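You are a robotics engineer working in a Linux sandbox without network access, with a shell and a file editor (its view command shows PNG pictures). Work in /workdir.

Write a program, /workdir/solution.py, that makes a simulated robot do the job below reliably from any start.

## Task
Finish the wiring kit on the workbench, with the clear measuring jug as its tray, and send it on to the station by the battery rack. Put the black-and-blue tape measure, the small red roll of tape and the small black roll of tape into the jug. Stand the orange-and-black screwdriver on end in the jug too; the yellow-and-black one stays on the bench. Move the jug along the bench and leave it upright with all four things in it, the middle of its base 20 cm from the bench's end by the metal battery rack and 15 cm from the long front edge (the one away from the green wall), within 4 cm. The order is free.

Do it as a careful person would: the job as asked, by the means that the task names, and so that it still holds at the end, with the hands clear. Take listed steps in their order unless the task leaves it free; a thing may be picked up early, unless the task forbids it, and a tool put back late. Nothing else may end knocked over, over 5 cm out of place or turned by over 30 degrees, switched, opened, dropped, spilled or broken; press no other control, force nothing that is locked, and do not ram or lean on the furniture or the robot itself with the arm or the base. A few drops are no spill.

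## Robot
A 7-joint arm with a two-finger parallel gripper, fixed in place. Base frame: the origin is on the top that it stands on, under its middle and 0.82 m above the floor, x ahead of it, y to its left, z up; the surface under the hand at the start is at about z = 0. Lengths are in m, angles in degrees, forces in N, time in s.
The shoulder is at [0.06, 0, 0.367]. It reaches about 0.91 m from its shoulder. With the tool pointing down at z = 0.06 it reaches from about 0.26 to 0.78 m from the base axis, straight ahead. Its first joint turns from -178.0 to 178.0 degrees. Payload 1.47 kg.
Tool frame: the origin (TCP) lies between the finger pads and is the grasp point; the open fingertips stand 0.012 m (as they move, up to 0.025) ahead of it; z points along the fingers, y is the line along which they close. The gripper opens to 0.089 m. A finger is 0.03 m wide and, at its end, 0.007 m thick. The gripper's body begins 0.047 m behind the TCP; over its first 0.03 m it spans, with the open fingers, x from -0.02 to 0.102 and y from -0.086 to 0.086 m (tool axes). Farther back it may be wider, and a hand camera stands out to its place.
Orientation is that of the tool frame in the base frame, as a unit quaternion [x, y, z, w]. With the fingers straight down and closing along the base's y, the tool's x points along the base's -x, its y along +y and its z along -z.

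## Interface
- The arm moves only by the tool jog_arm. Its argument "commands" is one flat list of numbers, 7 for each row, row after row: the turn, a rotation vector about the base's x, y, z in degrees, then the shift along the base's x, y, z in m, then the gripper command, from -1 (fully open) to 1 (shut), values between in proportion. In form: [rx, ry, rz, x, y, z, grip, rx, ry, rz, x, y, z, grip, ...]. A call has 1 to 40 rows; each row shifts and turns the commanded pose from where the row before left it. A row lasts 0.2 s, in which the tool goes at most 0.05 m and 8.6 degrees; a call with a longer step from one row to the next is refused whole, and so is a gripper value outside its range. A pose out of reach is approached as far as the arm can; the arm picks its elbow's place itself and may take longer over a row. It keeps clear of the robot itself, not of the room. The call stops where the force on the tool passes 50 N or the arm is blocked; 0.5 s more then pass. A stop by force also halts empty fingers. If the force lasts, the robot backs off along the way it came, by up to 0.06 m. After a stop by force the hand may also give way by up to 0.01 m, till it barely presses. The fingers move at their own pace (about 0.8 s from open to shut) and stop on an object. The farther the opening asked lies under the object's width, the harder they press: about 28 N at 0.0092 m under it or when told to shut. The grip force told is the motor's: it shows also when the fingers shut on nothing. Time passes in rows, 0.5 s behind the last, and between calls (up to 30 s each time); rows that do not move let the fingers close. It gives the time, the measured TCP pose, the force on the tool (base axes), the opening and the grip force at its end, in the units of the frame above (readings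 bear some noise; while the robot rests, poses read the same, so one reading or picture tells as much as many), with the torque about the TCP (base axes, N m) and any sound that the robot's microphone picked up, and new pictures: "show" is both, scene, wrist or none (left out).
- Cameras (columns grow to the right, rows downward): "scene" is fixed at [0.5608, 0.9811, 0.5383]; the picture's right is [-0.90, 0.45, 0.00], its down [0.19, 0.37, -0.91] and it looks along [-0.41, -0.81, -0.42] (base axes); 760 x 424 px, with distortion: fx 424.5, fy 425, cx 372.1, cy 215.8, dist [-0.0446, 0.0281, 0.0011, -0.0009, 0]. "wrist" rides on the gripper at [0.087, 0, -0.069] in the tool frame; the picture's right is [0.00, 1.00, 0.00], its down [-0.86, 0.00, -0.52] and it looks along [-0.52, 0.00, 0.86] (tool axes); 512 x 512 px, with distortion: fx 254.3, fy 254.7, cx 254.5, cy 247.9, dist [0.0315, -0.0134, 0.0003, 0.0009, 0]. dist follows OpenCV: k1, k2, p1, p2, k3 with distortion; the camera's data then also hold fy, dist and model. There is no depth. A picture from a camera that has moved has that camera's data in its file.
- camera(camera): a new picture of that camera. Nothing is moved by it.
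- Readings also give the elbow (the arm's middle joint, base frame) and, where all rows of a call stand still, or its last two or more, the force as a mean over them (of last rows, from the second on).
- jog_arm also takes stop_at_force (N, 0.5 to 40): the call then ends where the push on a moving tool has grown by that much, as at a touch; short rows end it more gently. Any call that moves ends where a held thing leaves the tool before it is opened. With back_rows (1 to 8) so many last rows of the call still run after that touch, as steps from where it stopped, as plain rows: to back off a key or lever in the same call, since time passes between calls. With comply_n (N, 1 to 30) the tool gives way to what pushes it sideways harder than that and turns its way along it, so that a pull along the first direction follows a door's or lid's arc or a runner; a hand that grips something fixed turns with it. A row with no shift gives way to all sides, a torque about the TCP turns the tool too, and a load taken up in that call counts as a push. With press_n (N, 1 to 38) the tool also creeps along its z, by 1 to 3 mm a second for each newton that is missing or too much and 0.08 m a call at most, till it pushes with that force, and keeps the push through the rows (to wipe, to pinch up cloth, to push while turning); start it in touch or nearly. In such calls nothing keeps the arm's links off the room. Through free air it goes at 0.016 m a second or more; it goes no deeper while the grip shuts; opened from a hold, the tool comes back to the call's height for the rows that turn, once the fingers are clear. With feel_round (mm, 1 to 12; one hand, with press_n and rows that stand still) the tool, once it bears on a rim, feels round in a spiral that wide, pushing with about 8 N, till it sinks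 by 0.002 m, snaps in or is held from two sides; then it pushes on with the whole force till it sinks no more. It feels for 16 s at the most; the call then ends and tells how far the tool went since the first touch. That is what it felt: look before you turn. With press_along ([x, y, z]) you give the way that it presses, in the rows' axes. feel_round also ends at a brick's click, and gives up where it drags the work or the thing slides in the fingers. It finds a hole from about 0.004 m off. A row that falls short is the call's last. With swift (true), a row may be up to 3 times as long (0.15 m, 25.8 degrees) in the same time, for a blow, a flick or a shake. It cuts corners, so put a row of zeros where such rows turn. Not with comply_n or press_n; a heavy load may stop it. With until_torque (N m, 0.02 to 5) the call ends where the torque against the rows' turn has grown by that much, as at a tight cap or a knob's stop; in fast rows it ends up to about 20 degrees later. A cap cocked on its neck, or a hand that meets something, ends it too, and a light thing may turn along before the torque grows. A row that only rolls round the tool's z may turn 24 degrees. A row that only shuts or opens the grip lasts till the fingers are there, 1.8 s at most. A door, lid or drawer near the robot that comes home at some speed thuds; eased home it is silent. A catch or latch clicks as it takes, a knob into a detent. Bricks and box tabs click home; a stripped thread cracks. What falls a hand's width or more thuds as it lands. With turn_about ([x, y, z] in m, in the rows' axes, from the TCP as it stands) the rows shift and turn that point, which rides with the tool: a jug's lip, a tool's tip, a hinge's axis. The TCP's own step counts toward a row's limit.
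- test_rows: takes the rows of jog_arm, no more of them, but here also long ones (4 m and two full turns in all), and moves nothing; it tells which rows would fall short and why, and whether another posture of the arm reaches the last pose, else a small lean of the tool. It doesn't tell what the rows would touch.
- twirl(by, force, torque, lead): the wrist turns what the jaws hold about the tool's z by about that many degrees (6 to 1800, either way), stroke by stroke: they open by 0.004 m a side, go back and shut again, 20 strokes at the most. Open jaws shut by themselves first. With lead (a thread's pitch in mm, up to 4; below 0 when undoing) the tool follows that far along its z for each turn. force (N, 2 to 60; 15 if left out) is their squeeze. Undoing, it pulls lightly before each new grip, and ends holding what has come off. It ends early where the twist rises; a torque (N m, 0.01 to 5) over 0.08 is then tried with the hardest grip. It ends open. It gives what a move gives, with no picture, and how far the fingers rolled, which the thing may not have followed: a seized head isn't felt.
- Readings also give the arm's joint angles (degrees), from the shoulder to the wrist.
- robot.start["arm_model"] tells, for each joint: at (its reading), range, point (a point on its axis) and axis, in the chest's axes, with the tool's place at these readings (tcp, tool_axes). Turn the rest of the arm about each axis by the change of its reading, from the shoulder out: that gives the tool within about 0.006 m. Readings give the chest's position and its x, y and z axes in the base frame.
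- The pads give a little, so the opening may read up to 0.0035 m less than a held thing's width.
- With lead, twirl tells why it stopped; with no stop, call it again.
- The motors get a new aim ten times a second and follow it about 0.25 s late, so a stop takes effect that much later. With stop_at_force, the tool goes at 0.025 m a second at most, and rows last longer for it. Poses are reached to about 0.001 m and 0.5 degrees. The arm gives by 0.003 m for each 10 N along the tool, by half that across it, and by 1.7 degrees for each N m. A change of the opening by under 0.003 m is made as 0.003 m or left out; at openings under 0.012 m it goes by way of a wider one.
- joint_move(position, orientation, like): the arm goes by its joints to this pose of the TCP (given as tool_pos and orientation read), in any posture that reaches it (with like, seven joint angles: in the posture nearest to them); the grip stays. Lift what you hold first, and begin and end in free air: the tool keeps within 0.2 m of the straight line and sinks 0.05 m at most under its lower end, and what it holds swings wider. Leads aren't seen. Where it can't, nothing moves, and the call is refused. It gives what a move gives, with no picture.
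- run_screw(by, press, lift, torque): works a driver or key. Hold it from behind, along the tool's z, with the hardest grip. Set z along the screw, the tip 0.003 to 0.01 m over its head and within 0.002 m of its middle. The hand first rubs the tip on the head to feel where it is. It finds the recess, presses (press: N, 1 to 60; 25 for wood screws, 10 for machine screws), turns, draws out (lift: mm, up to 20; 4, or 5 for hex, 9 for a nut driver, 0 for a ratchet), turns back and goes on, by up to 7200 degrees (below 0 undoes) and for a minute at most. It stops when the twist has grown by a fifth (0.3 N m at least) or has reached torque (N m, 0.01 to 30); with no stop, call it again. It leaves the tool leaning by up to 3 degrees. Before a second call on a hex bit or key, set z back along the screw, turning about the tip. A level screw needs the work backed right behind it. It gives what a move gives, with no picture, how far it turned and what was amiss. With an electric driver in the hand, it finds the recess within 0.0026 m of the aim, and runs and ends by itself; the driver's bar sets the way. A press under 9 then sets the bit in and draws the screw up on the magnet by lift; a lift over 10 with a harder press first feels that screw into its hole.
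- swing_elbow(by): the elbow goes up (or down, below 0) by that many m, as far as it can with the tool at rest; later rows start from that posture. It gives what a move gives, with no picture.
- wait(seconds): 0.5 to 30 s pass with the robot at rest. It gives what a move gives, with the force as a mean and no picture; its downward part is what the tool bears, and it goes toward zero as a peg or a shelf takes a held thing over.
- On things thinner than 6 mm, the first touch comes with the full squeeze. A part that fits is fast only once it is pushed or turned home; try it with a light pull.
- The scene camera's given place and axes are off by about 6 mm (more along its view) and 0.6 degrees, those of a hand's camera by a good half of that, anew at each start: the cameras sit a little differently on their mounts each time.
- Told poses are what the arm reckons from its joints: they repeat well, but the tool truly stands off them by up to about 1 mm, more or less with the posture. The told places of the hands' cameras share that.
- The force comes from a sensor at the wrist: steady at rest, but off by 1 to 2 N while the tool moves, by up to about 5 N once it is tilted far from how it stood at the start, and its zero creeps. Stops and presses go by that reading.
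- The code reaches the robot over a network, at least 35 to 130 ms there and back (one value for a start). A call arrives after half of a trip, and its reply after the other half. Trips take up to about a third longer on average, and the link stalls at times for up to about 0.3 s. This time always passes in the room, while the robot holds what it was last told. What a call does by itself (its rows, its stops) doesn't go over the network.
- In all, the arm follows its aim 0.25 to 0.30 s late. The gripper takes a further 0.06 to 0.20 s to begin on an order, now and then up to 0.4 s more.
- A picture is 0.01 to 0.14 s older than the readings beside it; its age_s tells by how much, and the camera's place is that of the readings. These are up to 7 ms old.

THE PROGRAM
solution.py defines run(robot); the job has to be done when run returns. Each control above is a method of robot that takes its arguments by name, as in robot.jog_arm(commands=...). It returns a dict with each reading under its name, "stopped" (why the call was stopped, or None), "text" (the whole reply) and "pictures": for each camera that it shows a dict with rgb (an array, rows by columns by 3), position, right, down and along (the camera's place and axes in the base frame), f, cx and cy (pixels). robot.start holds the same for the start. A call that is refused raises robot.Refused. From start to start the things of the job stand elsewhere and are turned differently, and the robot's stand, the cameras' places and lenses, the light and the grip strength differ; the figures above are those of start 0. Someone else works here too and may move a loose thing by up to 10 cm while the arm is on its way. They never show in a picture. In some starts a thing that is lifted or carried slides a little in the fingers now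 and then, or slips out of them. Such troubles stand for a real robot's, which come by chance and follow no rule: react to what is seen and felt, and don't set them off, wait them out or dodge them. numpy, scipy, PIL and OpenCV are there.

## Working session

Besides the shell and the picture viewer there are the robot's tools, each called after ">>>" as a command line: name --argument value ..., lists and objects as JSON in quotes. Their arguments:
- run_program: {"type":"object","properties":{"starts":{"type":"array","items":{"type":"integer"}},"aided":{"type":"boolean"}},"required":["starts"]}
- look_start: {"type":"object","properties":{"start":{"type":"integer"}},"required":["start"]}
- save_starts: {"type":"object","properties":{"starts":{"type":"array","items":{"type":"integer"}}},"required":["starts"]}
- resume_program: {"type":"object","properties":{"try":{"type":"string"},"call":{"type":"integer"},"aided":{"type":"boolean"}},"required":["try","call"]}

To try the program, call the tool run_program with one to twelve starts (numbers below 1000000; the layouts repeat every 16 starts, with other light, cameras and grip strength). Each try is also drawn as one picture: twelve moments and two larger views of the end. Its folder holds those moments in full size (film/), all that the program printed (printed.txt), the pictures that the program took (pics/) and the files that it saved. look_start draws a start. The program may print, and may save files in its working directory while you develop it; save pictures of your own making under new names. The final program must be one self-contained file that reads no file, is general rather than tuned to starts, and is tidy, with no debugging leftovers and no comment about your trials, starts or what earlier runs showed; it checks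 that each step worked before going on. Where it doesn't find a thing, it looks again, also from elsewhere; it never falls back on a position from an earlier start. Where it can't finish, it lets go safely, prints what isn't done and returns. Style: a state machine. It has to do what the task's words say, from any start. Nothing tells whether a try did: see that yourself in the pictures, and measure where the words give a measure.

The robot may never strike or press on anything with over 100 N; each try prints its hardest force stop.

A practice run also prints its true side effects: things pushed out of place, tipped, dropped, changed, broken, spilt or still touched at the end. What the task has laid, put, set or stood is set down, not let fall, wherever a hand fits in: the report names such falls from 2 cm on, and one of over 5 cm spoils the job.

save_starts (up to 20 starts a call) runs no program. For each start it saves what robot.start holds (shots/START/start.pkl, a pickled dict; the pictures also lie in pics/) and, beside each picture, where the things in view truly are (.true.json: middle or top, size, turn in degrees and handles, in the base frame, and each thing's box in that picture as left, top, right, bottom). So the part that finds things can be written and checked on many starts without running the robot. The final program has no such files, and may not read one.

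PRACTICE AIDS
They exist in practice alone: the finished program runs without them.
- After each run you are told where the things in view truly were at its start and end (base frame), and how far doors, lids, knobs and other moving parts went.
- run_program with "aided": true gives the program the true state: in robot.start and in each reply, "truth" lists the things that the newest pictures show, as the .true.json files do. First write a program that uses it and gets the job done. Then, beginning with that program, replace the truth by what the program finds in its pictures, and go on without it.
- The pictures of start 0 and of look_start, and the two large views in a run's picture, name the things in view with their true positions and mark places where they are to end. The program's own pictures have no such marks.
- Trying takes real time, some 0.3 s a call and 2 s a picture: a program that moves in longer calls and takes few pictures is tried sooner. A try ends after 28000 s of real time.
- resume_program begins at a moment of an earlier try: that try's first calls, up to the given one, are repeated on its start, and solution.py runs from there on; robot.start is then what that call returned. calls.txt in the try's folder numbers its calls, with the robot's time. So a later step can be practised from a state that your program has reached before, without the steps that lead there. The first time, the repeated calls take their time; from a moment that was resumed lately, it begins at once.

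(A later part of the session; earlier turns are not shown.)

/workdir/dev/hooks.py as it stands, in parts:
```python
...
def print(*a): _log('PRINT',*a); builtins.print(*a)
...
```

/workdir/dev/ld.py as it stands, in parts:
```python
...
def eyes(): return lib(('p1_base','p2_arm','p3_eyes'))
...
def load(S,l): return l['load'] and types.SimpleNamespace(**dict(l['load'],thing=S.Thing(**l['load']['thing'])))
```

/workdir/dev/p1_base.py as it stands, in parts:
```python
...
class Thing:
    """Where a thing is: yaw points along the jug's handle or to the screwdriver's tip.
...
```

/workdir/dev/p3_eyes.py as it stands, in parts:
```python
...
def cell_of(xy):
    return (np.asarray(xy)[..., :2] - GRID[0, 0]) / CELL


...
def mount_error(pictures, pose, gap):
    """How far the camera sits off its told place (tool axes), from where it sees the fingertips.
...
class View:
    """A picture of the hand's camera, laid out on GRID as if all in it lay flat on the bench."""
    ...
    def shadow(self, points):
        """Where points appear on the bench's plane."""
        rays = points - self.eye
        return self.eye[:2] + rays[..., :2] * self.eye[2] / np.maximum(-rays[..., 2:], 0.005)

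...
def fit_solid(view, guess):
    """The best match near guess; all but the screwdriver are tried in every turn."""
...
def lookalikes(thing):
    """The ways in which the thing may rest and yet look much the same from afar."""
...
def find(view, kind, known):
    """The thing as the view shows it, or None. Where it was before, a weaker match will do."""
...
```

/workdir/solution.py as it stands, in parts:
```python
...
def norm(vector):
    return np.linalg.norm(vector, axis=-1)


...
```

>>> run_program --starts '[524,541,558,575,604,621,638,655]'

```text
start 524: the program ran to its end; ended at 301 s after 195 calls; force stops 0; side effects: none; picture: runs/024_start524/film.png
truly, at the start (base frame, m): tape measure middle [0.334, 0.686, 0.033], turned -123.0 degrees; measuring jug middle [0.266, 0.091, 0.073], turned -38.0 degrees; insulating tape middle [0.396, 0.384, 0.01], turned -108.0 degrees; insulating tape middle [0.253, 0.445, 0.01], turned 124.0 degrees; cross screwdriver middle [0.215, -0.183, 0.015], turned 74.0 degrees
truly, at the end (base frame, m): tape measure middle [0.265, 0.616, 0.058], turned 72.0 degrees; measuring jug middle [0.271, 0.626, 0.073], turned 73.0 degrees; insulating tape middle [0.271, 0.611, 0.032], turned 6.0 degrees; insulating tape middle [0.267, 0.612, 0.013], turned -118.0 degrees; cross screwdriver middle [0.29, 0.582, 0.099], turned 45.0 degrees; black inverter clamp middle [0.11, 0.429, 0.007], turned 90.0 degrees; wing nut of the black inverter clamp middle [0.127, 0.4, 0.008], turned to 0.0 degrees (shut 0.0, open 180.0); wing nut of the right red link clamp middle [0.118, 0.341, 0.008], turned to -0.0 degrees (shut 0.0, open 180.0); spanner middle [0.094, 0.735, 0.004], turned 155.0 degrees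; right red link clamp middle [0.135, 0.311, 0.007], turned -90.0 degrees
truly, parts that move: wing nut of the black inverter clamp turns from 0 (shut) to 180 (open) degrees: 0 at the start, 0 to 0 on the way, 0 at the end; wing nut of the right red link clamp turns from 0 (shut) to 180 (open) degrees: -0 at the start, -0 to -0 on the way, -0 at the end; wing nut of the right black link clamp turns from 0 (shut) to 180 (open) degrees: -0 at the start, -0 to -0 on the way, -0 at the end; multimeter dial turns from -50 (shut) to 50 (open) degrees: 0 at the start, 0 to 0 on the way, 0 at the end; wing nut of the left red link clamp turns from 0 (shut) to 180 (open) degrees: 0 at the start, 0 to 0 on the way, 0 at the end; wing nut of the left black link clamp turns from 0 (shut) to 180 (open) degrees: 0 at the start, 0 to 0 on the way, 0 at the end; right bench drawer slides from 0 (shut) to 360 (open) mm: 0 at the start, 0 to 0 on the way, 0 at the end; middle bench drawer slides from 0 (shut) to 360 (open) mm: 0 at the start, 0 to 0 on the way, 0 at the end
Setback: the arm was stopped: stopped in row 5: the held thing left the tool; the commanded pose is now the measured one
Setback: the fingers missed the screwdriver
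Setback: the screwdriver has shifted in the fingers
Setback: the arm was stopped: stopped in row 5: the held thing left the tool; the commanded pose is now the measured one
Done: the jug stands at its place with all four things in it.

start 541: the program ran to its end; ended at 320 s after 208 calls; force stops 0; side effects: none; picture: runs/024_start541/film.png
truly, at the start (base frame, m): tape measure middle [0.395, 0.483, 0.033], turned 63.0 degrees; measuring jug middle [0.356, 0.116, 0.073], turned 88.0 degrees; insulating tape middle [0.243, 0.441, 0.01], turned -31.0 degrees; insulating tape middle [0.176, 0.592, 0.01], turned 149.0 degrees; cross screwdriver middle [0.376, -0.121, 0.015], turned -90.0 degrees; workbench top [0.0, -0.13, 0.0], turned 90.0 degrees
truly, at the end (base frame, m): tape measure middle [0.275, 0.616, 0.058], turned 162.0 degrees; measuring jug middle [0.262, 0.619, 0.073], turned 174.0 degrees; insulating tape middle [0.278, 0.624, 0.032], turned 51.0 degrees; insulating tape middle [0.279, 0.623, 0.013], turned -121.0 degrees; cross screwdriver middle [0.31, 0.616, 0.1], turned 113.0 degrees; workbench top [0.0, -0.13, 0.0], turned 90.0 degrees; black inverter clamp middle [0.11, 0.429, 0.007], turned 90.0 degrees; wing nut of the black inverter clamp middle [0.127, 0.4, 0.008], turned to 0.0 degrees (shut 0.0, open 180.0); wing nut of the right red link clamp middle [0.118, 0.341, 0.008], turned to -0.0 degrees (shut 0.0, open 180.0); spanner middle [0.094, 0.735, 0.004], turned 155.0 degrees; right red link clamp middle [0.135, 0.311, 0.007], turned -90.0 degrees
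truly, parts that move: wing nut of the black inverter clamp turns from 0 (shut) to 180 (open) degrees: 0 at the start, 0 to 0 on the way, 0 at the end; wing nut of the right red link clamp turns from 0 (shut) to 180 (open) degrees: -0 at the start, -0 to -0 on the way, -0 at the end; wing nut of the right black link clamp turns from 0 (shut) to 180 (open) degrees: -0 at the start, -0 to -0 on the way, -0 at the end; multimeter dial turns from -50 (shut) to 50 (open) degrees: 0 at the start, 0 to 0 on the way, 0 at the end; wing nut of the left red link clamp turns from 0 (shut) to 180 (open) degrees: 0 at the start, 0 to 0 on the way, 0 at the end; wing nut of the left black link clamp turns from 0 (shut) to 180 (open) degrees: 0 at the start, 0 to 0 on the way, 0 at the end; right bench drawer slides from 0 (shut) to 360 (open) mm: 0 at the start, 0 to 0 on the way, 0 at the end; middle bench drawer slides from 0 (shut) to 360 (open) mm: 0 at the start, 0 to 0 on the way, 0 at the end
Setback: the arm was stopped: stopped in row 8: the held thing left the tool; the commanded pose is now the measured one
Setback: the tape measure isn't between the fingers
Setback: the tape measure isn't between the fingers
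Setback: the tape measure isn't between the fingers
Setback: the fingers missed the tape measure
Done: the jug stands at its place with all four things in it.

start 558: the program ran to its end; ended at 188 s after 123 calls; force stops 0; side effects: none; picture: runs/024_start558/film.png
truly, at the start (base frame, m): tape measure middle [0.293, 0.452, 0.033], turned -49.0 degrees; measuring jug middle [0.33, 0.087, 0.073], turned -83.0 degrees; insulating tape middle [0.199, 0.165, 0.01], turned 163.0 degrees; insulating tape middle [0.273, 0.297, 0.01], turned -175.0 degrees; cross screwdriver middle [0.3, -0.434, 0.015], turned 79.0 degrees
truly, at the end (base frame, m): tape measure middle [0.28, 0.583, 0.075], turned 59.0 degrees; measuring jug middle [0.291, 0.586, 0.073], turned 37.0 degrees; insulating tape middle [0.277, 0.581, 0.032], turned -81.0 degrees; insulating tape middle [0.278, 0.58, 0.013], turned -58.0 degrees; cross screwdriver middle [0.297, 0.554, 0.097], turned 60.0 degrees; black inverter clamp middle [0.11, 0.379, 0.007], turned 90.0 degrees; wing nut of the black inverter clamp middle [0.127, 0.35, 0.008], turned to 0.0 degrees (shut 0.0, open 180.0); spanner middle [0.094, 0.685, 0.004], turned 155.0 degrees; wing nut of the right red link clamp middle [0.118, 0.291, 0.008], turned to -0.0 degrees (shut 0.0, open 180.0)
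truly, parts that move: wing nut of the black inverter clamp turns from 0 (shut) to 180 (open) degrees: 0 at the start, 0 to 0 on the way, 0 at the end; wing nut of the right red link clamp turns from 0 (shut) to 180 (open) degrees: -0 at the start, -0 to -0 on the way, -0 at the end; wing nut of the right black link clamp turns from 0 (shut) to 180 (open) degrees: -0 at the start, -0 to -0 on the way, -0 at the end; wing nut of the left red link clamp turns from 0 (shut) to 180 (open) degrees: 0 at the start, 0 to 0 on the way, 0 at the end; multimeter dial turns from -50 (shut) to 50 (open) degrees: 0 at the start, 0 to 0 on the way, 0 at the end; wing nut of the left black link clamp turns from 0 (shut) to 180 (open) degrees: 0 at the start, 0 to 0 on the way, 0 at the end; right bench drawer slides from 0 (shut) to 360 (open) mm: 0 at the start, 0 to 0 on the way, 0 at the end; middle bench drawer slides from 0 (shut) to 360 (open) mm: 0 at the start, 0 to 0 on the way, 0 at the end
Done: the jug stands at its place with all four things in it.

start 575: the program ran to its end; ended at 248 s after 168 calls; force stops 0; side effects: none; picture: runs/024_start575/film.png
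truly, at the start (base frame, m): tape measure middle [0.284, 0.529, 0.033], turned -26.0 degrees; measuring jug middle [0.278, 0.082, 0.073], turned -120.0 degrees; insulating tape middle [0.223, 0.329, 0.01], turned 63.0 degrees; insulating tape middle [0.382, 0.458, 0.01], turned -31.0 degrees; cross screwdriver middle [0.235, -0.255, 0.015], turned 70.0 degrees; workbench top [0.0, -0.13, 0.0], turned 90.0 degrees
truly, at the end (base frame, m): tape measure middle [0.279, 0.606, 0.075], turned -107.0 degrees; measuring jug middle [0.264, 0.617, 0.073], turned 174.0 degrees; insulating tape middle [0.28, 0.615, 0.032], turned -2.0 degrees; insulating tape middle [0.279, 0.612, 0.013], turned -102.0 degrees; cross screwdriver middle [0.249, 0.608, 0.097], turned 86.0 degrees; workbench top [0.0, -0.13, 0.0], turned 90.0 degrees; black inverter clamp middle [0.11, 0.429, 0.007], turned 90.0 degrees; wing nut of the black inverter clamp middle [0.127, 0.4, 0.008], turned to 0.0 degrees (shut 0.0, open 180.0); spanner middle [0.094, 0.735, 0.004], turned 155.0 degrees; wing nut of the right red link clamp middle [0.118, 0.341, 0.008], turned to -0.0 degrees (shut 0.0, open 180.0); right red link clamp middle [0.135, 0.311, 0.007], turned -90.0 degrees
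truly, parts that move: wing nut of the black inverter clamp turns from 0 (shut) to 180 (open) degrees: 0 at the start, 0 to 0 on the way, 0 at the end; wing nut of the right red link clamp turns from 0 (shut) to 180 (open) degrees: -0 at the start, -0 to -0 on the way, -0 at the end; wing nut of the right black link clamp turns from 0 (shut) to 180 (open) degrees: -0 at the start, -0 to -0 on the way, -0 at the end; multimeter dial turns from -50 (shut) to 50 (open) degrees: 0 at the start, 0 to 0 on the way, 0 at the end; wing nut of the left red link clamp turns from 0 (shut) to 180 (open) degrees: 0 at the start, 0 to 0 on the way, 0 at the end; wing nut of the left black link clamp turns from 0 (shut) to 180 (open) degrees: 0 at the start, 0 to 0 on the way, 0 at the end; right bench drawer slides from 0 (shut) to 360 (open) mm: 0 at the start, 0 to 0 on the way, 0 at the end; middle bench drawer slides from 0 (shut) to 360 (open) mm: 0 at the start, 0 to 0 on the way, 0 at the end
Setback: the tape measure isn't between the fingers
Setback: the screwdriver has shifted in the fingers
Done: the jug stands at its place with all four things in it.

start 604: the program ran to its end; ended at 180 s after 115 calls; force stops 0; side effects: none; picture: runs/024_start604/film.png
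truly, at the start (base frame, m): tape measure middle [0.334, 0.686, 0.033], turned -123.0 degrees; measuring jug middle [0.266, 0.091, 0.073], turned -38.0 degrees; insulating tape middle [0.396, 0.384, 0.01], turned -108.0 degrees; insulating tape middle [0.253, 0.445, 0.01], turned 124.0 degrees; cross screwdriver middle [0.215, -0.183, 0.015], turned 74.0 degrees; workbench top [0.0, -0.13, 0.0], turned 90.0 degrees; wing nut of the black inverter clamp middle [0.127, 0.4, 0.008], turned to 0.0 degrees (shut 0.0, open 180.0); right red link clamp middle [0.135, 0.311, 0.007], turned -90.0 degrees; black inverter clamp middle [0.11, 0.429, 0.007], turned 90.0 degrees
truly, at the end (base frame, m): tape measure middle [0.291, 0.626, 0.075], turned 105.0 degrees; measuring jug middle [0.275, 0.636, 0.073], turned 82.0 degrees; insulating tape middle [0.289, 0.624, 0.032], turned 39.0 degrees; insulating tape middle [0.288, 0.624, 0.013], turned -90.0 degrees; cross screwdriver middle [0.259, 0.615, 0.092], turned 72.0 degrees; workbench top [0.0, -0.13, 0.0], turned 90.0 degrees; black inverter clamp middle [0.11, 0.429, 0.007], turned 90.0 degrees; wing nut of the black inverter clamp middle [0.127, 0.4, 0.008], turned to 0.0 degrees (shut 0.0, open 180.0); spanner middle [0.094, 0.735, 0.004], turned 155.0 degrees; wing nut of the right red link clamp middle [0.118, 0.341, 0.008], turned to -0.0 degrees (shut 0.0, open 180.0); right red link clamp middle [0.135, 0.311, 0.007], turned -90.0 degrees
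truly, parts that move: wing nut of the black inverter clamp turns from 0 (shut) to 180 (open) degrees: 0 at the start, 0 to 0 on the way, 0 at the end; wing nut of the right red link clamp turns from 0 (shut) to 180 (open) degrees: -0 at the start, -0 to -0 on the way, -0 at the end; wing nut of the right black link clamp turns from 0 (shut) to 180 (open) degrees: -0 at the start, -0 to -0 on the way, -0 at the end; multimeter dial turns from -50 (shut) to 50 (open) degrees: 0 at the start, 0 to 0 on the way, 0 at the end; wing nut of the left red link clamp turns from 0 (shut) to 180 (open) degrees: 0 at the start, 0 to 0 on the way, 0 at the end; wing nut of the left black link clamp turns from 0 (shut) to 180 (open) degrees: 0 at the start, 0 to 0 on the way, 0 at the end; right bench drawer slides from 0 (shut) to 360 (open) mm: 0 at the start, 0 to 0 on the way, 0 at the end; middle bench drawer slides from 0 (shut) to 360 (open) mm: 0 at the start, 0 to 0 on the way, 0 at the end
Done: the jug stands at its place with all four things in it.

start 621: the program ran to its end; ended at 209 s after 135 calls; force stops 0; side effects: none; picture: runs/024_start621/film.png
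truly, at the start (base frame, m): tape measure middle [0.395, 0.483, 0.033], turned 63.0 degrees; measuring jug middle [0.356, 0.116, 0.073], turned 88.0 degrees; insulating tape middle [0.243, 0.441, 0.01], turned -31.0 degrees; insulating tape middle [0.176, 0.592, 0.01], turned 149.0 degrees; cross screwdriver middle [0.376, -0.121, 0.015], turned -90.0 degrees; workbench top [0.0, -0.13, 0.0], turned 90.0 degrees; right red link clamp middle [0.135, 0.311, 0.007], turned -90.0 degrees; wing nut of the black inverter clamp middle [0.127, 0.4, 0.008], turned to 0.0 degrees (shut 0.0, open 180.0); wing nut of the right red link clamp middle [0.118, 0.341, 0.008], turned to -0.0 degrees (shut 0.0, open 180.0); black inverter clamp middle [0.11, 0.429, 0.007], turned 90.0 degrees; right black link clamp middle [0.065, 0.311, 0.007], turned -90.0 degrees
truly, at the end (base frame, m): tape measure middle [0.269, 0.622, 0.075], turned 79.0 degrees; measuring jug middle [0.268, 0.634, 0.073], turned 104.0 degrees; insulating tape middle [0.268, 0.626, 0.032], turned -19.0 degrees; insulating tape middle [0.267, 0.625, 0.013], turned 173.0 degrees; cross screwdriver middle [0.288, 0.591, 0.097], turned 61.0 degrees; workbench top [0.0, -0.13, 0.0], turned 90.0 degrees; black inverter clamp middle [0.11, 0.429, 0.007], turned 90.0 degrees; wing nut of the black inverter clamp middle [0.127, 0.4, 0.008], turned to 0.0 degrees (shut 0.0, open 180.0); wing nut of the right red link clamp middle [0.118, 0.341, 0.008], turned to -0.0 degrees (shut 0.0, open 180.0); spanner middle [0.094, 0.735, 0.004], turned 155.0 degrees; right red link clamp middle [0.135, 0.311, 0.007], turned -90.0 degrees
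truly, parts that move: wing nut of the black inverter clamp turns from 0 (shut) to 180 (open) degrees: 0 at the start, 0 to 0 on the way, 0 at the end; wing nut of the right red link clamp turns from 0 (shut) to 180 (open) degrees: -0 at the start, -0 to -0 on the way, -0 at the end; wing nut of the right black link clamp turns from 0 (shut) to 180 (open) degrees: -0 at the start, -0 to -0 on the way, -0 at the end; multimeter dial turns from -50 (shut) to 50 (open) degrees: 0 at the start, 0 to 0 on the way, 0 at the end; wing nut of the left red link clamp turns from 0 (shut) to 180 (open) degrees: 0 at the start, 0 to 0 on the way, 0 at the end; wing nut of the left black link clamp turns from 0 (shut) to 180 (open) degrees: 0 at the start, 0 to 0 on the way, 0 at the end; right bench drawer slides from 0 (shut) to 360 (open) mm: 0 at the start, 0 to 0 on the way, 0 at the end; middle bench drawer slides from 0 (shut) to 360 (open) mm: 0 at the start, 0 to 0 on the way, 0 at the end
Setback: the arm was stopped: stopped in row 4: the held thing left the tool; the commanded pose is now the measured one
Done: the jug stands at its place with all four things in it.

start 638: the program ran to its end; ended at 210 s after 131 calls; force stops 0; side effects: none; picture: runs/024_start638/film.png
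truly, at the start (base frame, m): tape measure middle [0.293, 0.452, 0.033], turned -49.0 degrees; measuring jug middle [0.33, 0.087, 0.073], turned -83.0 degrees; insulating tape middle [0.199, 0.165, 0.01], turned 163.0 degrees; insulating tape middle [0.273, 0.297, 0.01], turned -175.0 degrees; cross screwdriver middle [0.3, -0.434, 0.015], turned 79.0 degrees
truly, at the end (base frame, m): tape measure middle [0.278, 0.565, 0.058], turned -110.0 degrees; measuring jug middle [0.268, 0.553, 0.073], turned -116.0 degrees; insulating tape middle [0.274, 0.565, 0.032], turned 128.0 degrees; insulating tape middle [0.275, 0.569, 0.013], turned 145.0 degrees; cross screwdriver middle [0.244, 0.557, 0.099], turned 86.0 degrees; workbench top [0.0, -0.18, 0.0], turned 90.0 degrees; black inverter clamp middle [0.11, 0.379, 0.007], turned 90.0 degrees; wing nut of the black inverter clamp middle [0.127, 0.35, 0.008], turned to 0.0 degrees (shut 0.0, open 180.0); spanner middle [0.094, 0.685, 0.004], turned 155.0 degrees; wing nut of the right red link clamp middle [0.118, 0.291, 0.008], turned to -0.0 degrees (shut 0.0, open 180.0); right red link clamp middle [0.135, 0.261, 0.007], turned -90.0 degrees
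truly, parts that move: wing nut of the black inverter clamp turns from 0 (shut) to 180 (open) degrees: 0 at the start, 0 to 0 on the way, 0 at the end; wing nut of the right red link clamp turns from 0 (shut) to 180 (open) degrees: -0 at the start, -0 to -0 on the way, -0 at the end; wing nut of the right black link clamp turns from 0 (shut) to 180 (open) degrees: -0 at the start, -0 to -0 on the way, -0 at the end; wing nut of the left red link clamp turns from 0 (shut) to 180 (open) degrees: 0 at the start, 0 to 0 on the way, 0 at the end; multimeter dial turns from -50 (shut) to 50 (open) degrees: 0 at the start, 0 to 0 on the way, 0 at the end; wing nut of the left black link clamp turns from 0 (shut) to 180 (open) degrees: 0 at the start, 0 to 0 on the way, 0 at the end; right bench drawer slides from 0 (shut) to 360 (open) mm: 0 at the start, 0 to 0 on the way, 0 at the end; middle bench drawer slides from 0 (shut) to 360 (open) mm: 0 at the start, 0 to 0 on the way, 0 at the end
Setback: the arm was stopped: stopped in row 7: the held thing left the tool; the commanded pose is now the measured one
Done: the jug stands at its place with all four things in it.

start 655: the program ran to its end; ended at 252 s after 161 calls; force stops 0; side effects: none; picture: runs/024_start655/film.png
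truly, at the start (base frame, m): tape measure middle [0.284, 0.529, 0.033], turned -26.0 degrees; measuring jug middle [0.278, 0.082, 0.073], turned -120.0 degrees; insulating tape middle [0.223, 0.329, 0.01], turned 63.0 degrees; insulating tape middle [0.382, 0.458, 0.01], turned -31.0 degrees; cross screwdriver middle [0.235, -0.255, 0.015], turned 70.0 degrees; workbench top [0.0, -0.13, 0.0], turned 90.0 degrees
truly, at the end (base frame, m): tape measure middle [0.266, 0.62, 0.075], turned -107.0 degrees; measuring jug middle [0.256, 0.623, 0.073], turned 153.0 degrees; insulating tape middle [0.269, 0.613, 0.032], turned -22.0 degrees; insulating tape middle [0.269, 0.616, 0.013], turned -124.0 degrees; cross screwdriver middle [0.233, 0.611, 0.1], turned 90.0 degrees; workbench top [0.0, -0.13, 0.0], turned 90.0 degrees; black inverter clamp middle [0.11, 0.429, 0.007], turned 90.0 degrees; wing nut of the black inverter clamp middle [0.127, 0.4, 0.008], turned to 0.0 degrees (shut 0.0, open 180.0); wing nut of the right red link clamp middle [0.118, 0.341, 0.008], turned to -0.0 degrees (shut 0.0, open 180.0); spanner middle [0.094, 0.735, 0.004], turned 155.0 degrees; right red link clamp middle [0.135, 0.311, 0.007], turned -90.0 degrees
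truly, parts that move: wing nut of the black inverter clamp turns from 0 (shut) to 180 (open) degrees: 0 at the start, 0 to 0 on the way, 0 at the end; wing nut of the right red link clamp turns from 0 (shut) to 180 (open) degrees: -0 at the start, -0 to -0 on the way, -0 at the end; wing nut of the right black link clamp turns from 0 (shut) to 180 (open) degrees: -0 at the start, -0 to -0 on the way, -0 at the end; multimeter dial turns from -50 (shut) to 50 (open) degrees: 0 at the start, 0 to 0 on the way, 0 at the end; wing nut of the left red link clamp turns from 0 (shut) to 180 (open) degrees: 0 at the start, 0 to 0 on the way, 0 at the end; wing nut of the left black link clamp turns from 0 (shut) to 180 (open) degrees: 0 at the start, 0 to 0 on the way, 0 at the end; right bench drawer slides from 0 (shut) to 360 (open) mm: 0 at the start, 0 to 0 on the way, 0 at the end; middle bench drawer slides from 0 (shut) to 360 (open) mm: 0 at the start, 0 to 0 on the way, 0 at the end
Setback: the red roll isn't between the fingers
Setback: the screwdriver has shifted in the fingers
Done: the jug stands at its place with all four things in it.
```

```bash
cd /workdir; cmp solution.py dev/final_v3.py && echo same; python - <<'E'
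import numpy as np
S=(.094,.735);T=(.094,.685);U=(.044,.735)
R={320:((.29,.625,38),S,[(.282,.614),(.28,.617),(.279,.616),(.301,.586)]),
337:((.282,.635,64),S,[(.275,.628),(.276,.629),(.275,.627),(.294,.597)]),
354:((.28,.626,57),S,[(.278,.608),(.279,.611),(.279,.612),(.244,.602)]),
371:((.262,.623,149),S,[(.273,.606),(.274,.609),(.276,.611),(.296,.587)]),
388:((.285,.607,-30),S,[(.266,.621),(.266,.618),(.268,.616),(.286,.586)]),
405:((.262,.608,-149),S,[(.273,.616),(.275,.613),(.275,.614),(.238,.611)]),
422:((.23,.628,56),U,[(.223,.613),(.224,.62),(.224,.62),(.192,.587)]),
439:((.26,.562,-170),T,[(.271,.557),(.276,.561),(.273,.56),(.24,.557)]),
456:((.263,.578,150),T,[(.276,.571),(.274,.573),(.274,.573),(.29,.542)]),
473:((.27,.607,-110),S,[(.283,.614),(.282,.619),(.281,.619),(.244,.611)]),
490:((.287,.635,56),S,[(.282,.622),(.284,.626),(.287,.63),(.301,.593)]),
507:((.287,.609,-30),S,[(.278,.62),(.272,.614),(.274,.61),(.29,.589)]),
524:((.271,.626,73),S,[(.265,.616),(.271,.611),(.267,.612),(.29,.582)]),
541:((.262,.619,174),S,[(.275,.616),(.278,.624),(.279,.623),(.31,.616)]),
558:((.291,.586,37),T,[(.28,.583),(.277,.581),(.278,.58),(.297,.554)]),
575:((.264,.617,174),S,[(.279,.606),(.28,.615),(.279,.612),(.249,.608)]),
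604:((.275,.636,82),S,[(.291,.626),(.289,.624),(.288,.624),(.259,.615)]),
621:((.268,.634,104),S,[(.269,.622),(.268,.626),(.267,.625),(.288,.591)]),
638:((.268,.553,-116),T,[(.278,.565),(.274,.565),(.275,.569),(.244,.557)]),
655:((.256,.623,153),S,[(.266,.62),(.269,.613),(.269,.616),(.233,.611)])}
for k,(j,s,th) in R.items():
    a=np.radians(j[2]);ax=np.array(j[:2])-0.0145*np.array([np.cos(a),np.sin(a)])
    g=np.array(s)+[.176,-.115]
    print(k,'jug off goal mm',round(1000*np.linalg.norm(ax-g)),'things off axis mm',[round(1000*np.linalg.norm(np.array(t)-ax)) for t in th])
E
ls runs/024_start541/pics | grep png | tr '\n' ' '; echo; cut -c1-40 runs/024_start541/calls.txt | sed -n 50,160p | paste - - - - -
```

```text
same
320 jug off goal mm 9 things off axis mm [4, 2, 0, 38]
337 jug off goal mm 6 things off axis mm [6, 7, 5, 31]
354 jug off goal mm 7 things off axis mm [8, 7, 7, 30]
371 jug off goal mm 6 things off axis mm [10, 7, 5, 36]
388 jug off goal mm 6 things off axis mm [9, 7, 5, 31]
405 jug off goal mm 6 things off axis mm [2, 3, 2, 37]
422 jug off goal mm 4 things off axis mm [3, 5, 5, 42]
439 jug off goal mm 7 things off axis mm [8, 4, 5, 35]
456 jug off goal mm 6 things off axis mm [1, 3, 3, 32]
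473 jug off goal mm 5 things off axis mm [10, 7, 6, 32]
490 jug off goal mm 9 things off axis mm [3, 6, 11, 37]
507 jug off goal mm 6 things off axis mm [5, 3, 6, 31]
524 jug off goal mm 9 things off axis mm [4, 4, 0, 38]
541 jug off goal mm 7 things off axis mm [2, 7, 6, 34]
558 jug off goal mm 12 things off axis mm [6, 4, 3, 29]
575 jug off goal mm 10 things off axis mm [10, 2, 4, 30]
604 jug off goal mm 3 things off axis mm [19, 16, 15, 15]
621 jug off goal mm 2 things off axis mm [3, 7, 7, 33]
638 jug off goal mm 6 things off axis mm [4, 1, 3, 32]
655 jug off goal mm 4 things off axis mm [5, 3, 0, 36]
000_scene.png 000_wrist.png 002_wrist.png 005_wrist.png 007_wrist.png 009_wrist.png 012_wrist.png 014_wrist.png 019_wrist.png 024_wrist.png 027_wrist.png 032_wrist.png 036_wrist.png 041_wrist.png 043_wrist.png 048_wrist.png 051_wrist.png 056_wrist.png 060_wrist.png 064_wrist.png 067_wrist.png 072_wrist.png 075_wrist.png 084_wrist.png 087_wrist.png 091_wrist.png 096_wrist.png 099_wrist.png 104_wrist.png 110_wrist.png 114_wrist.png 116_wrist.png 123_wrist.png 127_wrist.png 131_wrist.png 134_wrist.png 139_wrist.png 144_wrist.png 146_wrist.png 154_wrist.png 159_wrist.png 163_wrist.png 167_wrist.png 170_wrist.png 174_wrist.png 177_wrist.png 181_wrist.png 185_wrist.png 187_wrist.png 192_wrist.png 207_wrist.png 209_wrist.png 214_wrist.png 222_wrist.png 226_wrist.png 229_wrist.png 232_wrist.png 236_wrist.png 243_wrist.png 
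50 81.7 s jog_arm	51 83.2 s joint_move	52 83.4 s camera	53 85.8 s joint_move	54 86.0 s camera
55 87.3 s test_rows	56 89.6 s jog_arm	57 91.1 s jog_arm	58 91.2 s camera	59 95.3 s jog_arm
60 95.5 s camera	61 97.1 s jog_arm	62 97.7 s test_rows	63 99.9 s jog_arm	64 101.1 s wait
65 102.6 s jog_arm	66 103.5 s jog_arm	67 105.0 s joint_move	68 105.1 s camera	69 107.5 s joint_move
70 107.6 s camera	71 108.9 s test_rows	72 111.5 s jog_arm	73 112.8 s jog_arm	74 112.9 s camera
75 113.4 s test_rows	76 114.3 s jog_arm	77 115.2 s jog_arm	78 115.3 s camera	79 119.6 s jog_arm
80 119.8 s camera	81 121.1 s wait	82 122.6 s jog_arm	83 124.2 s jog_arm	84 125.7 s joint_move
85 125.8 s camera	86 126.9 s test_rows	87 133.3 s jog_arm	88 134.2 s jog_arm	89 134.4 s camera
90 134.9 s test_rows	91 135.8 s jog_arm	92 136.8 s jog_arm	93 137.0 s camera	94 141.2 s jog_arm
95 141.6 s camera	96 142.9 s wait	97 144.2 s jog_arm	98 145.9 s jog_arm	99 150.0 s joint_move
100 150.2 s camera	101 151.6 s test_rows	102 153.9 s jog_arm	103 154.8 s jog_arm	104 155.0 s camera
105 155.5 s test_rows	106 156.5 s jog_arm	107 157.4 s jog_arm	108 157.6 s camera	109 161.9 s jog_arm
110 162.0 s camera	111 163.5 s wait	112 165.0 s jog_arm	113 166.5 s jog_arm	114 167.9 s joint_move
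115 168.1 s camera	116 169.4 s test_rows	117 171.9 s jog_arm	118 172.8 s jog_arm	119 172.9 s camera
120 177.0 s jog_arm	121 177.1 s camera	122 179.0 s jog_arm	123 180.7 s jog_arm	124 181.9 s wait
125 183.4 s jog_arm	126 185.1 s jog_arm	127 186.8 s joint_move	128 187.0 s camera	129 188.2 s test_rows
130 192.3 s jog_arm	131 193.6 s jog_arm	132 193.7 s camera	133 194.2 s test_rows	134 195.3 s jog_arm
135 196.2 s jog_arm	136 196.5 s camera	137 196.9 s test_rows	138 197.8 s jog_arm	139 198.7 s jog_arm
140 198.8 s camera	141 203.1 s jog_arm	142 203.2 s camera	143 205.2 s jog_arm	144 205.7 s test_rows
145 209.7 s jog_arm	146 209.9 s camera	147 210.5 s test_rows	148 211.6 s jog_arm	149 211.8 s camera
150 215.4 s jog_arm	151 216.7 s wait	152 216.8 s camera	153 218.3 s jog_arm	154 219.8 s jog_arm
155 221.6 s joint_move	156 221.8 s camera	157 223.1 s joint_move	158 223.2 s camera	159 223.8 s test_rows
160 225.9 s jog_arm				
```

View /workdir/runs/024_start541/film.png

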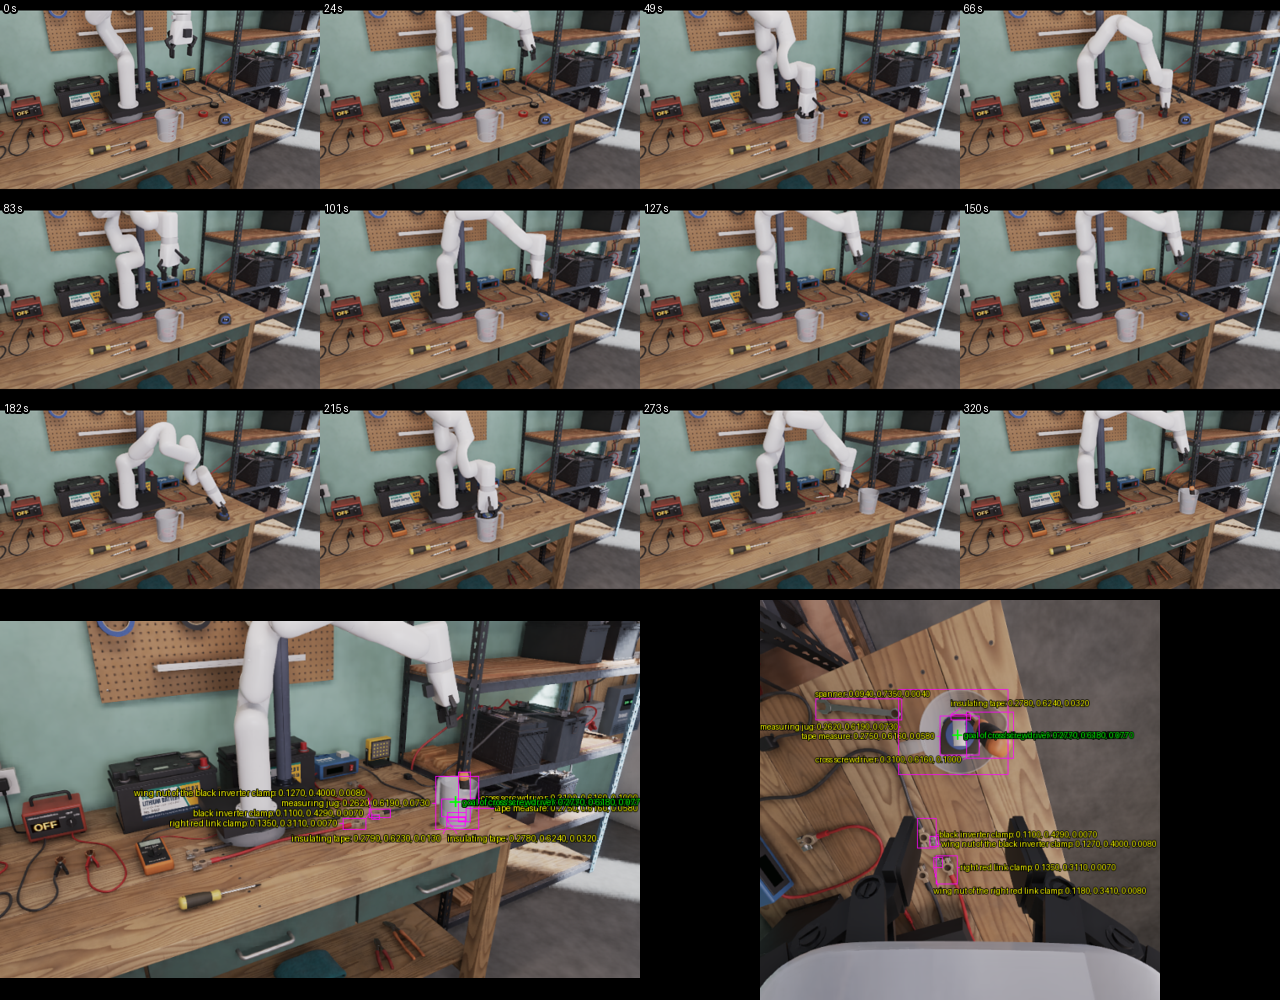

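```bash
cd /workdir; python - <<'E'
from PIL import Image, ImageDraw
ids=[87,91,96,99,104,114,116,123,131,134,139,144,146,154,159,167]
W=Image.new('RGB',(4*380,4*380))
for i,k in enumerate(ids):
    im=Image.open(f'runs/024_start541/pics/{k:03d}_wrist.png').convert('RGB').resize((380,380))
    ImageDraw.Draw(im).text((5,5),str(k),fill='yellow')
    W.paste(im,(i%4*380,i//4*380))
W.save('/tmp/m541.png')
E
cat runs/024_start541/pics/099_wrist.json | head -c 900; ls dev
```

```text
{"position": [0.354, 0.6143, 0.1332], "right": [0.9783, -0.2071, -0.0], "down": [-0.177, -0.8365, 0.5187], "along": [-0.1075, -0.5074, -0.855], "f": 254.3, "cx": 254.5, "cy": 247.9, "fy": 254.7, "dist": [0.0315, -0.0134, 0.0003, 0.0009, 0], "model": "radial", "age_s": 0.027}aided_task.py
bak1
build.sh
col.py
final_v1.py
final_v2.py
final_v3.py
geo.py
hooks.py
kin.py
ld.py
lib0.py
mont.py
old_p1.py
old_p2.py
p1_base.py
p2_arm.py
p3_eyes.py
p4_job.py
sc_again.py
sc_far.py
sc_rand.py
scramble.py
stub_eyes.py
t1.py
t2.py
t_all.py
t_cal.py
t_find.py
t_flip.py
t_jug.py
t_moves.py
t_plan.py
t_rep.py
t_yaw.py
```

View /tmp/m541.png

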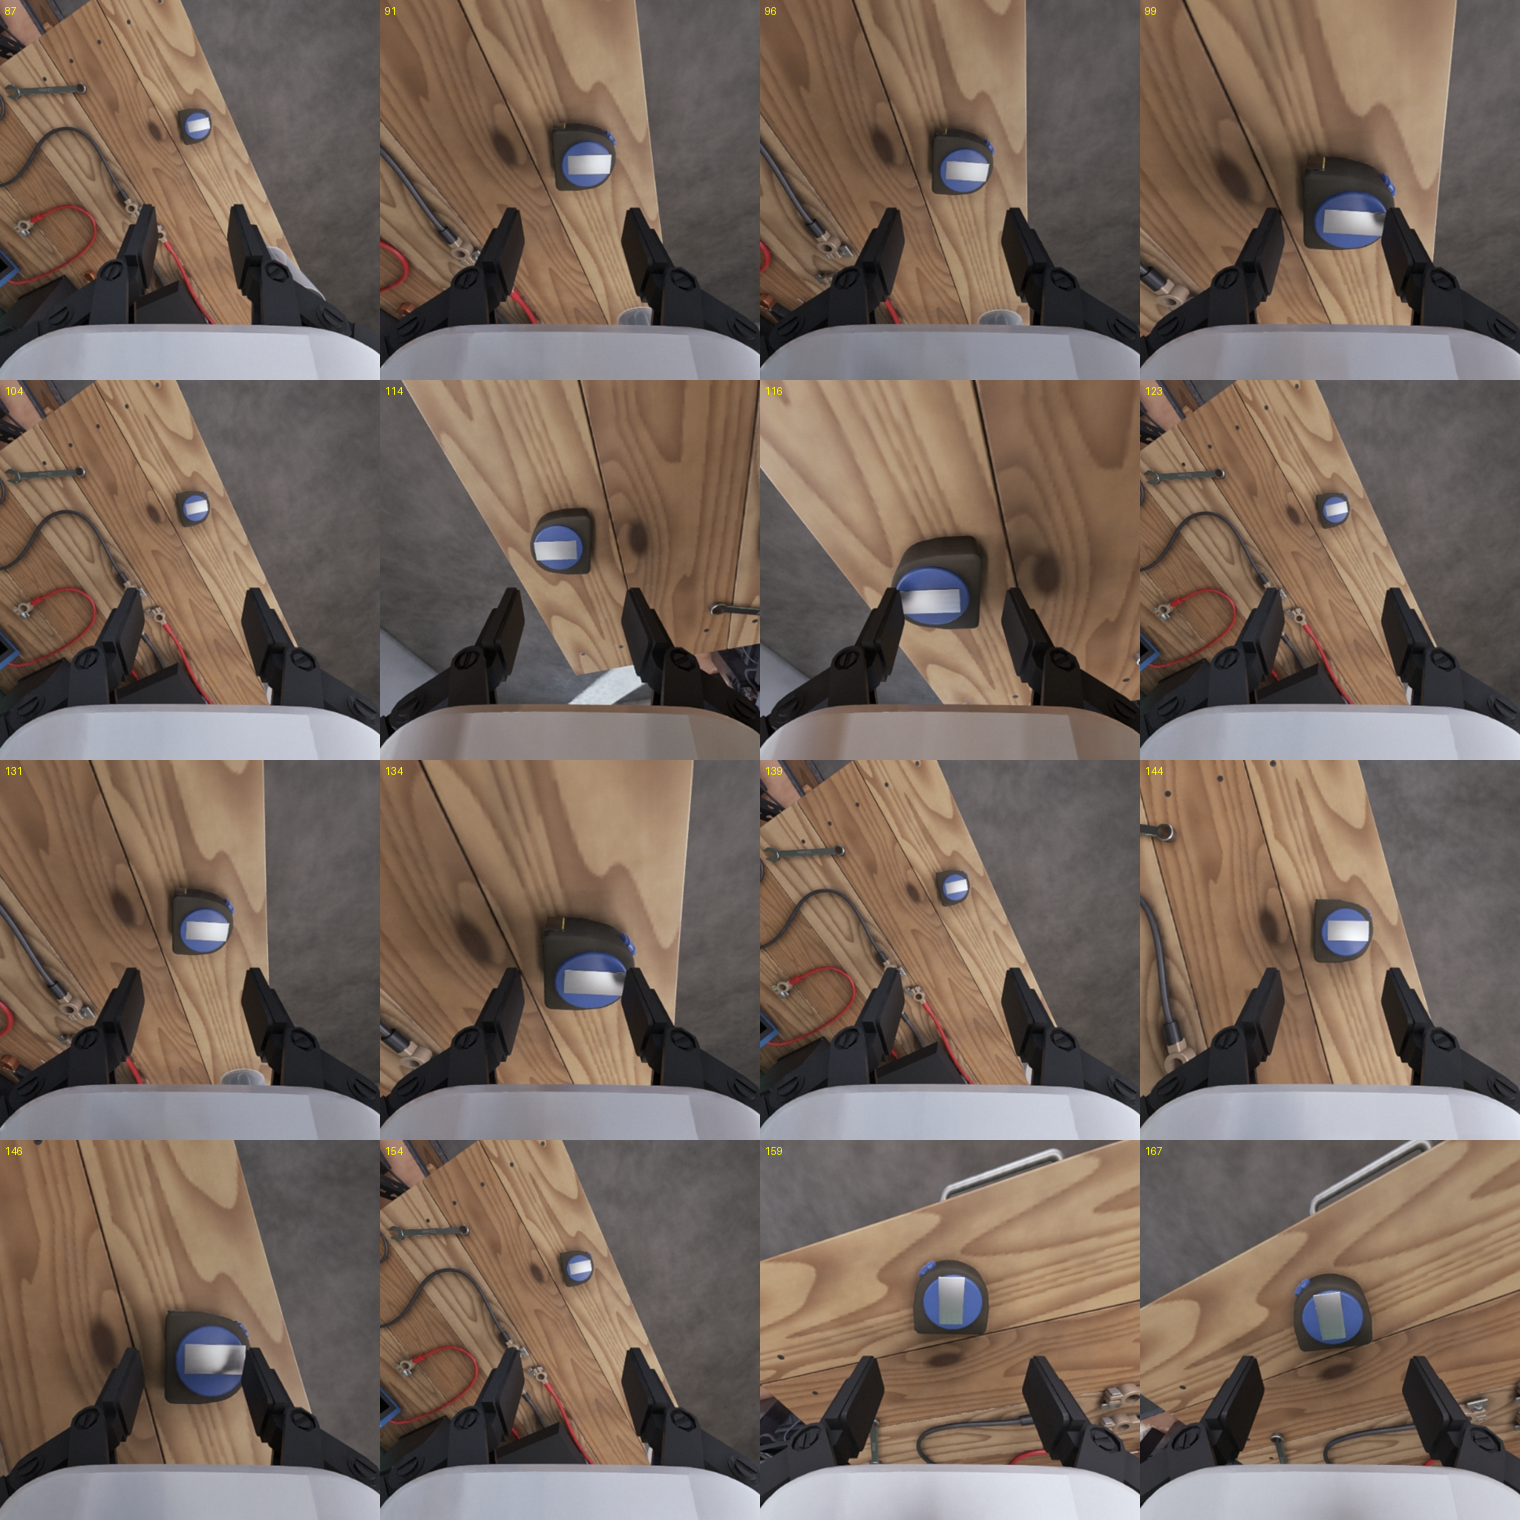

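```bash
cd /workdir; cat dev/ld.py | head -50; cat dev/t_flip.py | head -50; ls shots | tr '\n' ' '
```

```text
import sys,pickle,glob,numpy as np,cv2,types,os
def lib(parts=('p1_base','p2_arm')):
    m=types.ModuleType('sol'); sys.modules['sol']=m
    exec(compile(''.join(open(f'/workdir/dev/{p}.py').read() for p in parts),'sol','exec'),m.__dict__); return m
def looks(d):
    L=pickle.load(open(f'{d}/looks.pkl','rb'))
    for l in L: l['path']=f"{d}/{l['name']}.png"; l['run']=os.path.basename(d)
    return L
def pic(l): return dict(l['cam'],rgb=cv2.imread(l['path'])[:,:,::-1].copy())
def eyes(): return lib(('p1_base','p2_arm','p3_eyes'))
def runs(*pats): return [r for p in pats for r in sorted(glob.glob('/workdir/runs/'+p))]
def mount(S,L): return S.mount_error([pic(l) for l in L[:4]],L[3]['pose'],L[3]['gap'])
def view(S,l,m):
    ld=load(S,l)
    return S.View(pic(l),l['pose'],l['gap'],ld,m)
def true_thing(S,kind,t):
    xy=np.array(t['centre'][:2]); flat=True
    if kind==S.JUG: xy=xy-0.0145*S.heading(t['yaw'])
    if kind==S.MEASURE: flat=t['foot_top_z'][1]-t['foot_top_z'][0]<0.045
    if kind in (S.RED,S.BLACK): flat=t['tilt']<45 or t['tilt']>135
    return S.Thing(kind,xy,t['yaw'],flat)

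def load(S,l): return l['load'] and types.SimpleNamespace(**dict(l['load'],thing=S.Thing(**l['load']['thing'])))
import sys; sys.path.insert(0,'/workdir/dev')
from ld import *
from dataclasses import replace
S=eyes()
for r in runs(*sys.argv[1:]):
    L=looks(r); m=mount(S,L); out=[]
    for l in L:
        if 'reach_screw' not in l['name']: continue
        t=l['known']['screwdriver']; th=true_thing(S,S.DRIVER,t); v=view(S,l,m)
        a=S.fit_solid(v,th); b=S.fit_solid(v,replace(th,xy=th.xy-0.108*S.heading(th.yaw),yaw=th.yaw+180))
        out.append('%s %.2f/%.2f'%('hi' if l['pose'][2]>.3 else 'lo',a.score,b.score))
    print(r[-11:],*out,sep='  ')
0 1 10 100 101 102 103 104 105 106 107 108 109 11 110 111 112 113 114 115 116 117 118 119 12 120 121 122 123 124 125 126 127 128 129 13 130 131 132 133 134 135 136 137 138 139 14 15 2 3 4 5 6 7 8 9 
```

```bash
cd /workdir; cat > dev/rp.py <<'E'
import sys,json; sys.path.insert(0,'/workdir/dev')
from ld import *
from scipy.spatial.transform import Rotation
def shot(S,run,k):
    c=json.load(open(f'{run}/pics/{k:03d}_wrist.json'))
    c={n:np.array(v) if isinstance(v,list) else v for n,v in c.items()}
    c['rgb']=cv2.imread(f'{run}/pics/{k:03d}_wrist.png')[:,:,::-1].copy()
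    a=np.arctan2(0.5187,0.855); s,co=np.sin(a),np.cos(a)
    T=np.array([[0,1,0],[-co,0,-s],[-s,0,co]]).T
    R=Rotation.from_matrix(np.array([c['right'],c['down'],c['along']]).T@T.T)
    yaw,roll,pitch=(R*S.FINGERS_DOWN).as_euler('ZXY',degrees=True)
    return c,np.r_[c['position']-R.apply([0.087,0,-0.069]),yaw,-pitch,roll]
def run_mount(S,run):
    sh=[shot(S,run,k) for k in (0,2,5,7,9)]
    return S.mount_error([p for p,_ in sh],sh[-1][1],0.0889)
E
cat > dev/t_flat.py <<'E'
from rp import *
from dataclasses import replace
np.set_printoptions(precision=3,suppress=True)
S=eyes(); run='/workdir/runs/024_start541'; m=run_mount(S,run); print(m)
known=S.Thing(S.MEASURE,np.array([0.335,0.53]),80.,False)
tiles=[]
for k in (87,91,96,99,104,114,116,123,131,134,139,144,146,154,159,167):
    p,pose=shot(S,run,k); v=S.View(p,pose,0.089,None,m)
    fits=[S.fit_solid(v,g) for g in S.lookalikes(known)]
    f=S.find(v,S.MEASURE,known); known=f or known
    print(k,pose,*['| %s %s %.0f %.2f'%('flat' if t.flat else 'up',t.xy,t.yaw,t.score) for t in fits],'->',f and f.flat)
    r,c=S.cell_of(v.shadow(np.r_[known.xy,0.03][None]))[0].astype(int)
    tiles.append(np.vstack([cv2.resize(v.colours[n][r-40:r+40,c-40:c+40],(160,160)) for n in ('case','blue','other')]))
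cv2.imwrite('/tmp/flat.png',255*np.vstack([np.hstack(tiles[:8]),np.hstack(tiles[8:])]))
E
cd dev; python t_flat.py
```

```text
[-0.001 -0.003 -0.003]
87 [ 0.303  0.463  0.36  62.379 14.858 -0.238] | up [0.333 0.523] 72 0.60 | flat [0.338 0.523] 65 0.49 -> False
91 [ 0.333  0.523  0.144 72.318  0.51   0.103] | up [0.336 0.53 ] 78 0.61 | flat [0.339 0.522] 64 0.56 -> False
96 [ 0.336  0.529  0.144 78.021  0.033 -0.003] | up [0.335 0.531] 77 0.60 | flat [0.339 0.522] 65 0.57 -> False
99 [ 0.336  0.529  0.064 78.048  0.001  0.003] | up [0.34  0.544] 76 0.53 | flat [0.339 0.522] 64 0.59 -> True
104 [ 0.308  0.462  0.36  61.985 15.324 -0.007] | up [0.333 0.523] 73 0.60 | flat [0.338 0.523] 63 0.49 -> False
114 [   0.331    0.518    0.144 -108.536   -0.034    0.081] | up [0.33  0.516] 71 0.57 | flat [0.336 0.525] 78 0.57 -> False
116 [   0.331    0.518    0.064 -109.013    0.019    0.063] | up [0.329 0.503] 72 0.49 | flat [0.341 0.526] 103 0.52 -> True
123 [ 0.31   0.468  0.36  61.962 14.937 -0.276] | up [0.333 0.524] 73 0.59 | flat [0.339 0.524] 62 0.49 -> False
131 [ 0.336  0.53   0.144 77.154 -0.065 -0.148] | up [0.335 0.531] 77 0.61 | flat [0.34  0.522] 65 0.56 -> False
134 [ 0.336  0.53   0.064 77.127 -0.089 -0.145] | up [0.34  0.545] 77 0.53 | flat [0.339 0.522] 63 0.59 -> True
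139 [ 0.308  0.462  0.36  62.197 15.043 -0.218] | up [0.333 0.523] 74 0.59 | flat [0.339 0.524] 58 0.48 -> False
144 [ 0.319  0.472  0.136 74.757 32.12   0.012] | up [0.332 0.522] 72 0.64 | flat [0.336 0.524] 62 0.50 -> False
146 [ 0.331  0.513  0.069 74.75  32.129  0.008] | up [0.333 0.526] 74 0.66 | flat [0.337 0.525] 60 0.54 -> False
154 [ 0.303  0.466  0.36  62.742 15.008  0.11 ] | up [0.333 0.523] 74 0.60 | flat [0.339 0.524] 60 0.48 -> False
159 [  0.333   0.522   0.115 -15.008   0.304  -0.225] | up [0.35  0.518] 72 0.53 | flat [0.342 0.522] 60 0.56 -> True
167 [  0.342   0.521   0.104 -24.432   0.243  -0.134] | up [0.353 0.516] 70 0.59 | flat [0.343 0.519] 156 0.65 -> True[ WARN:0@4.456] global loadsave.cpp:1063 imwrite_ Unsupported depth image for selected encoder is fallbacked to CV_8U.
```

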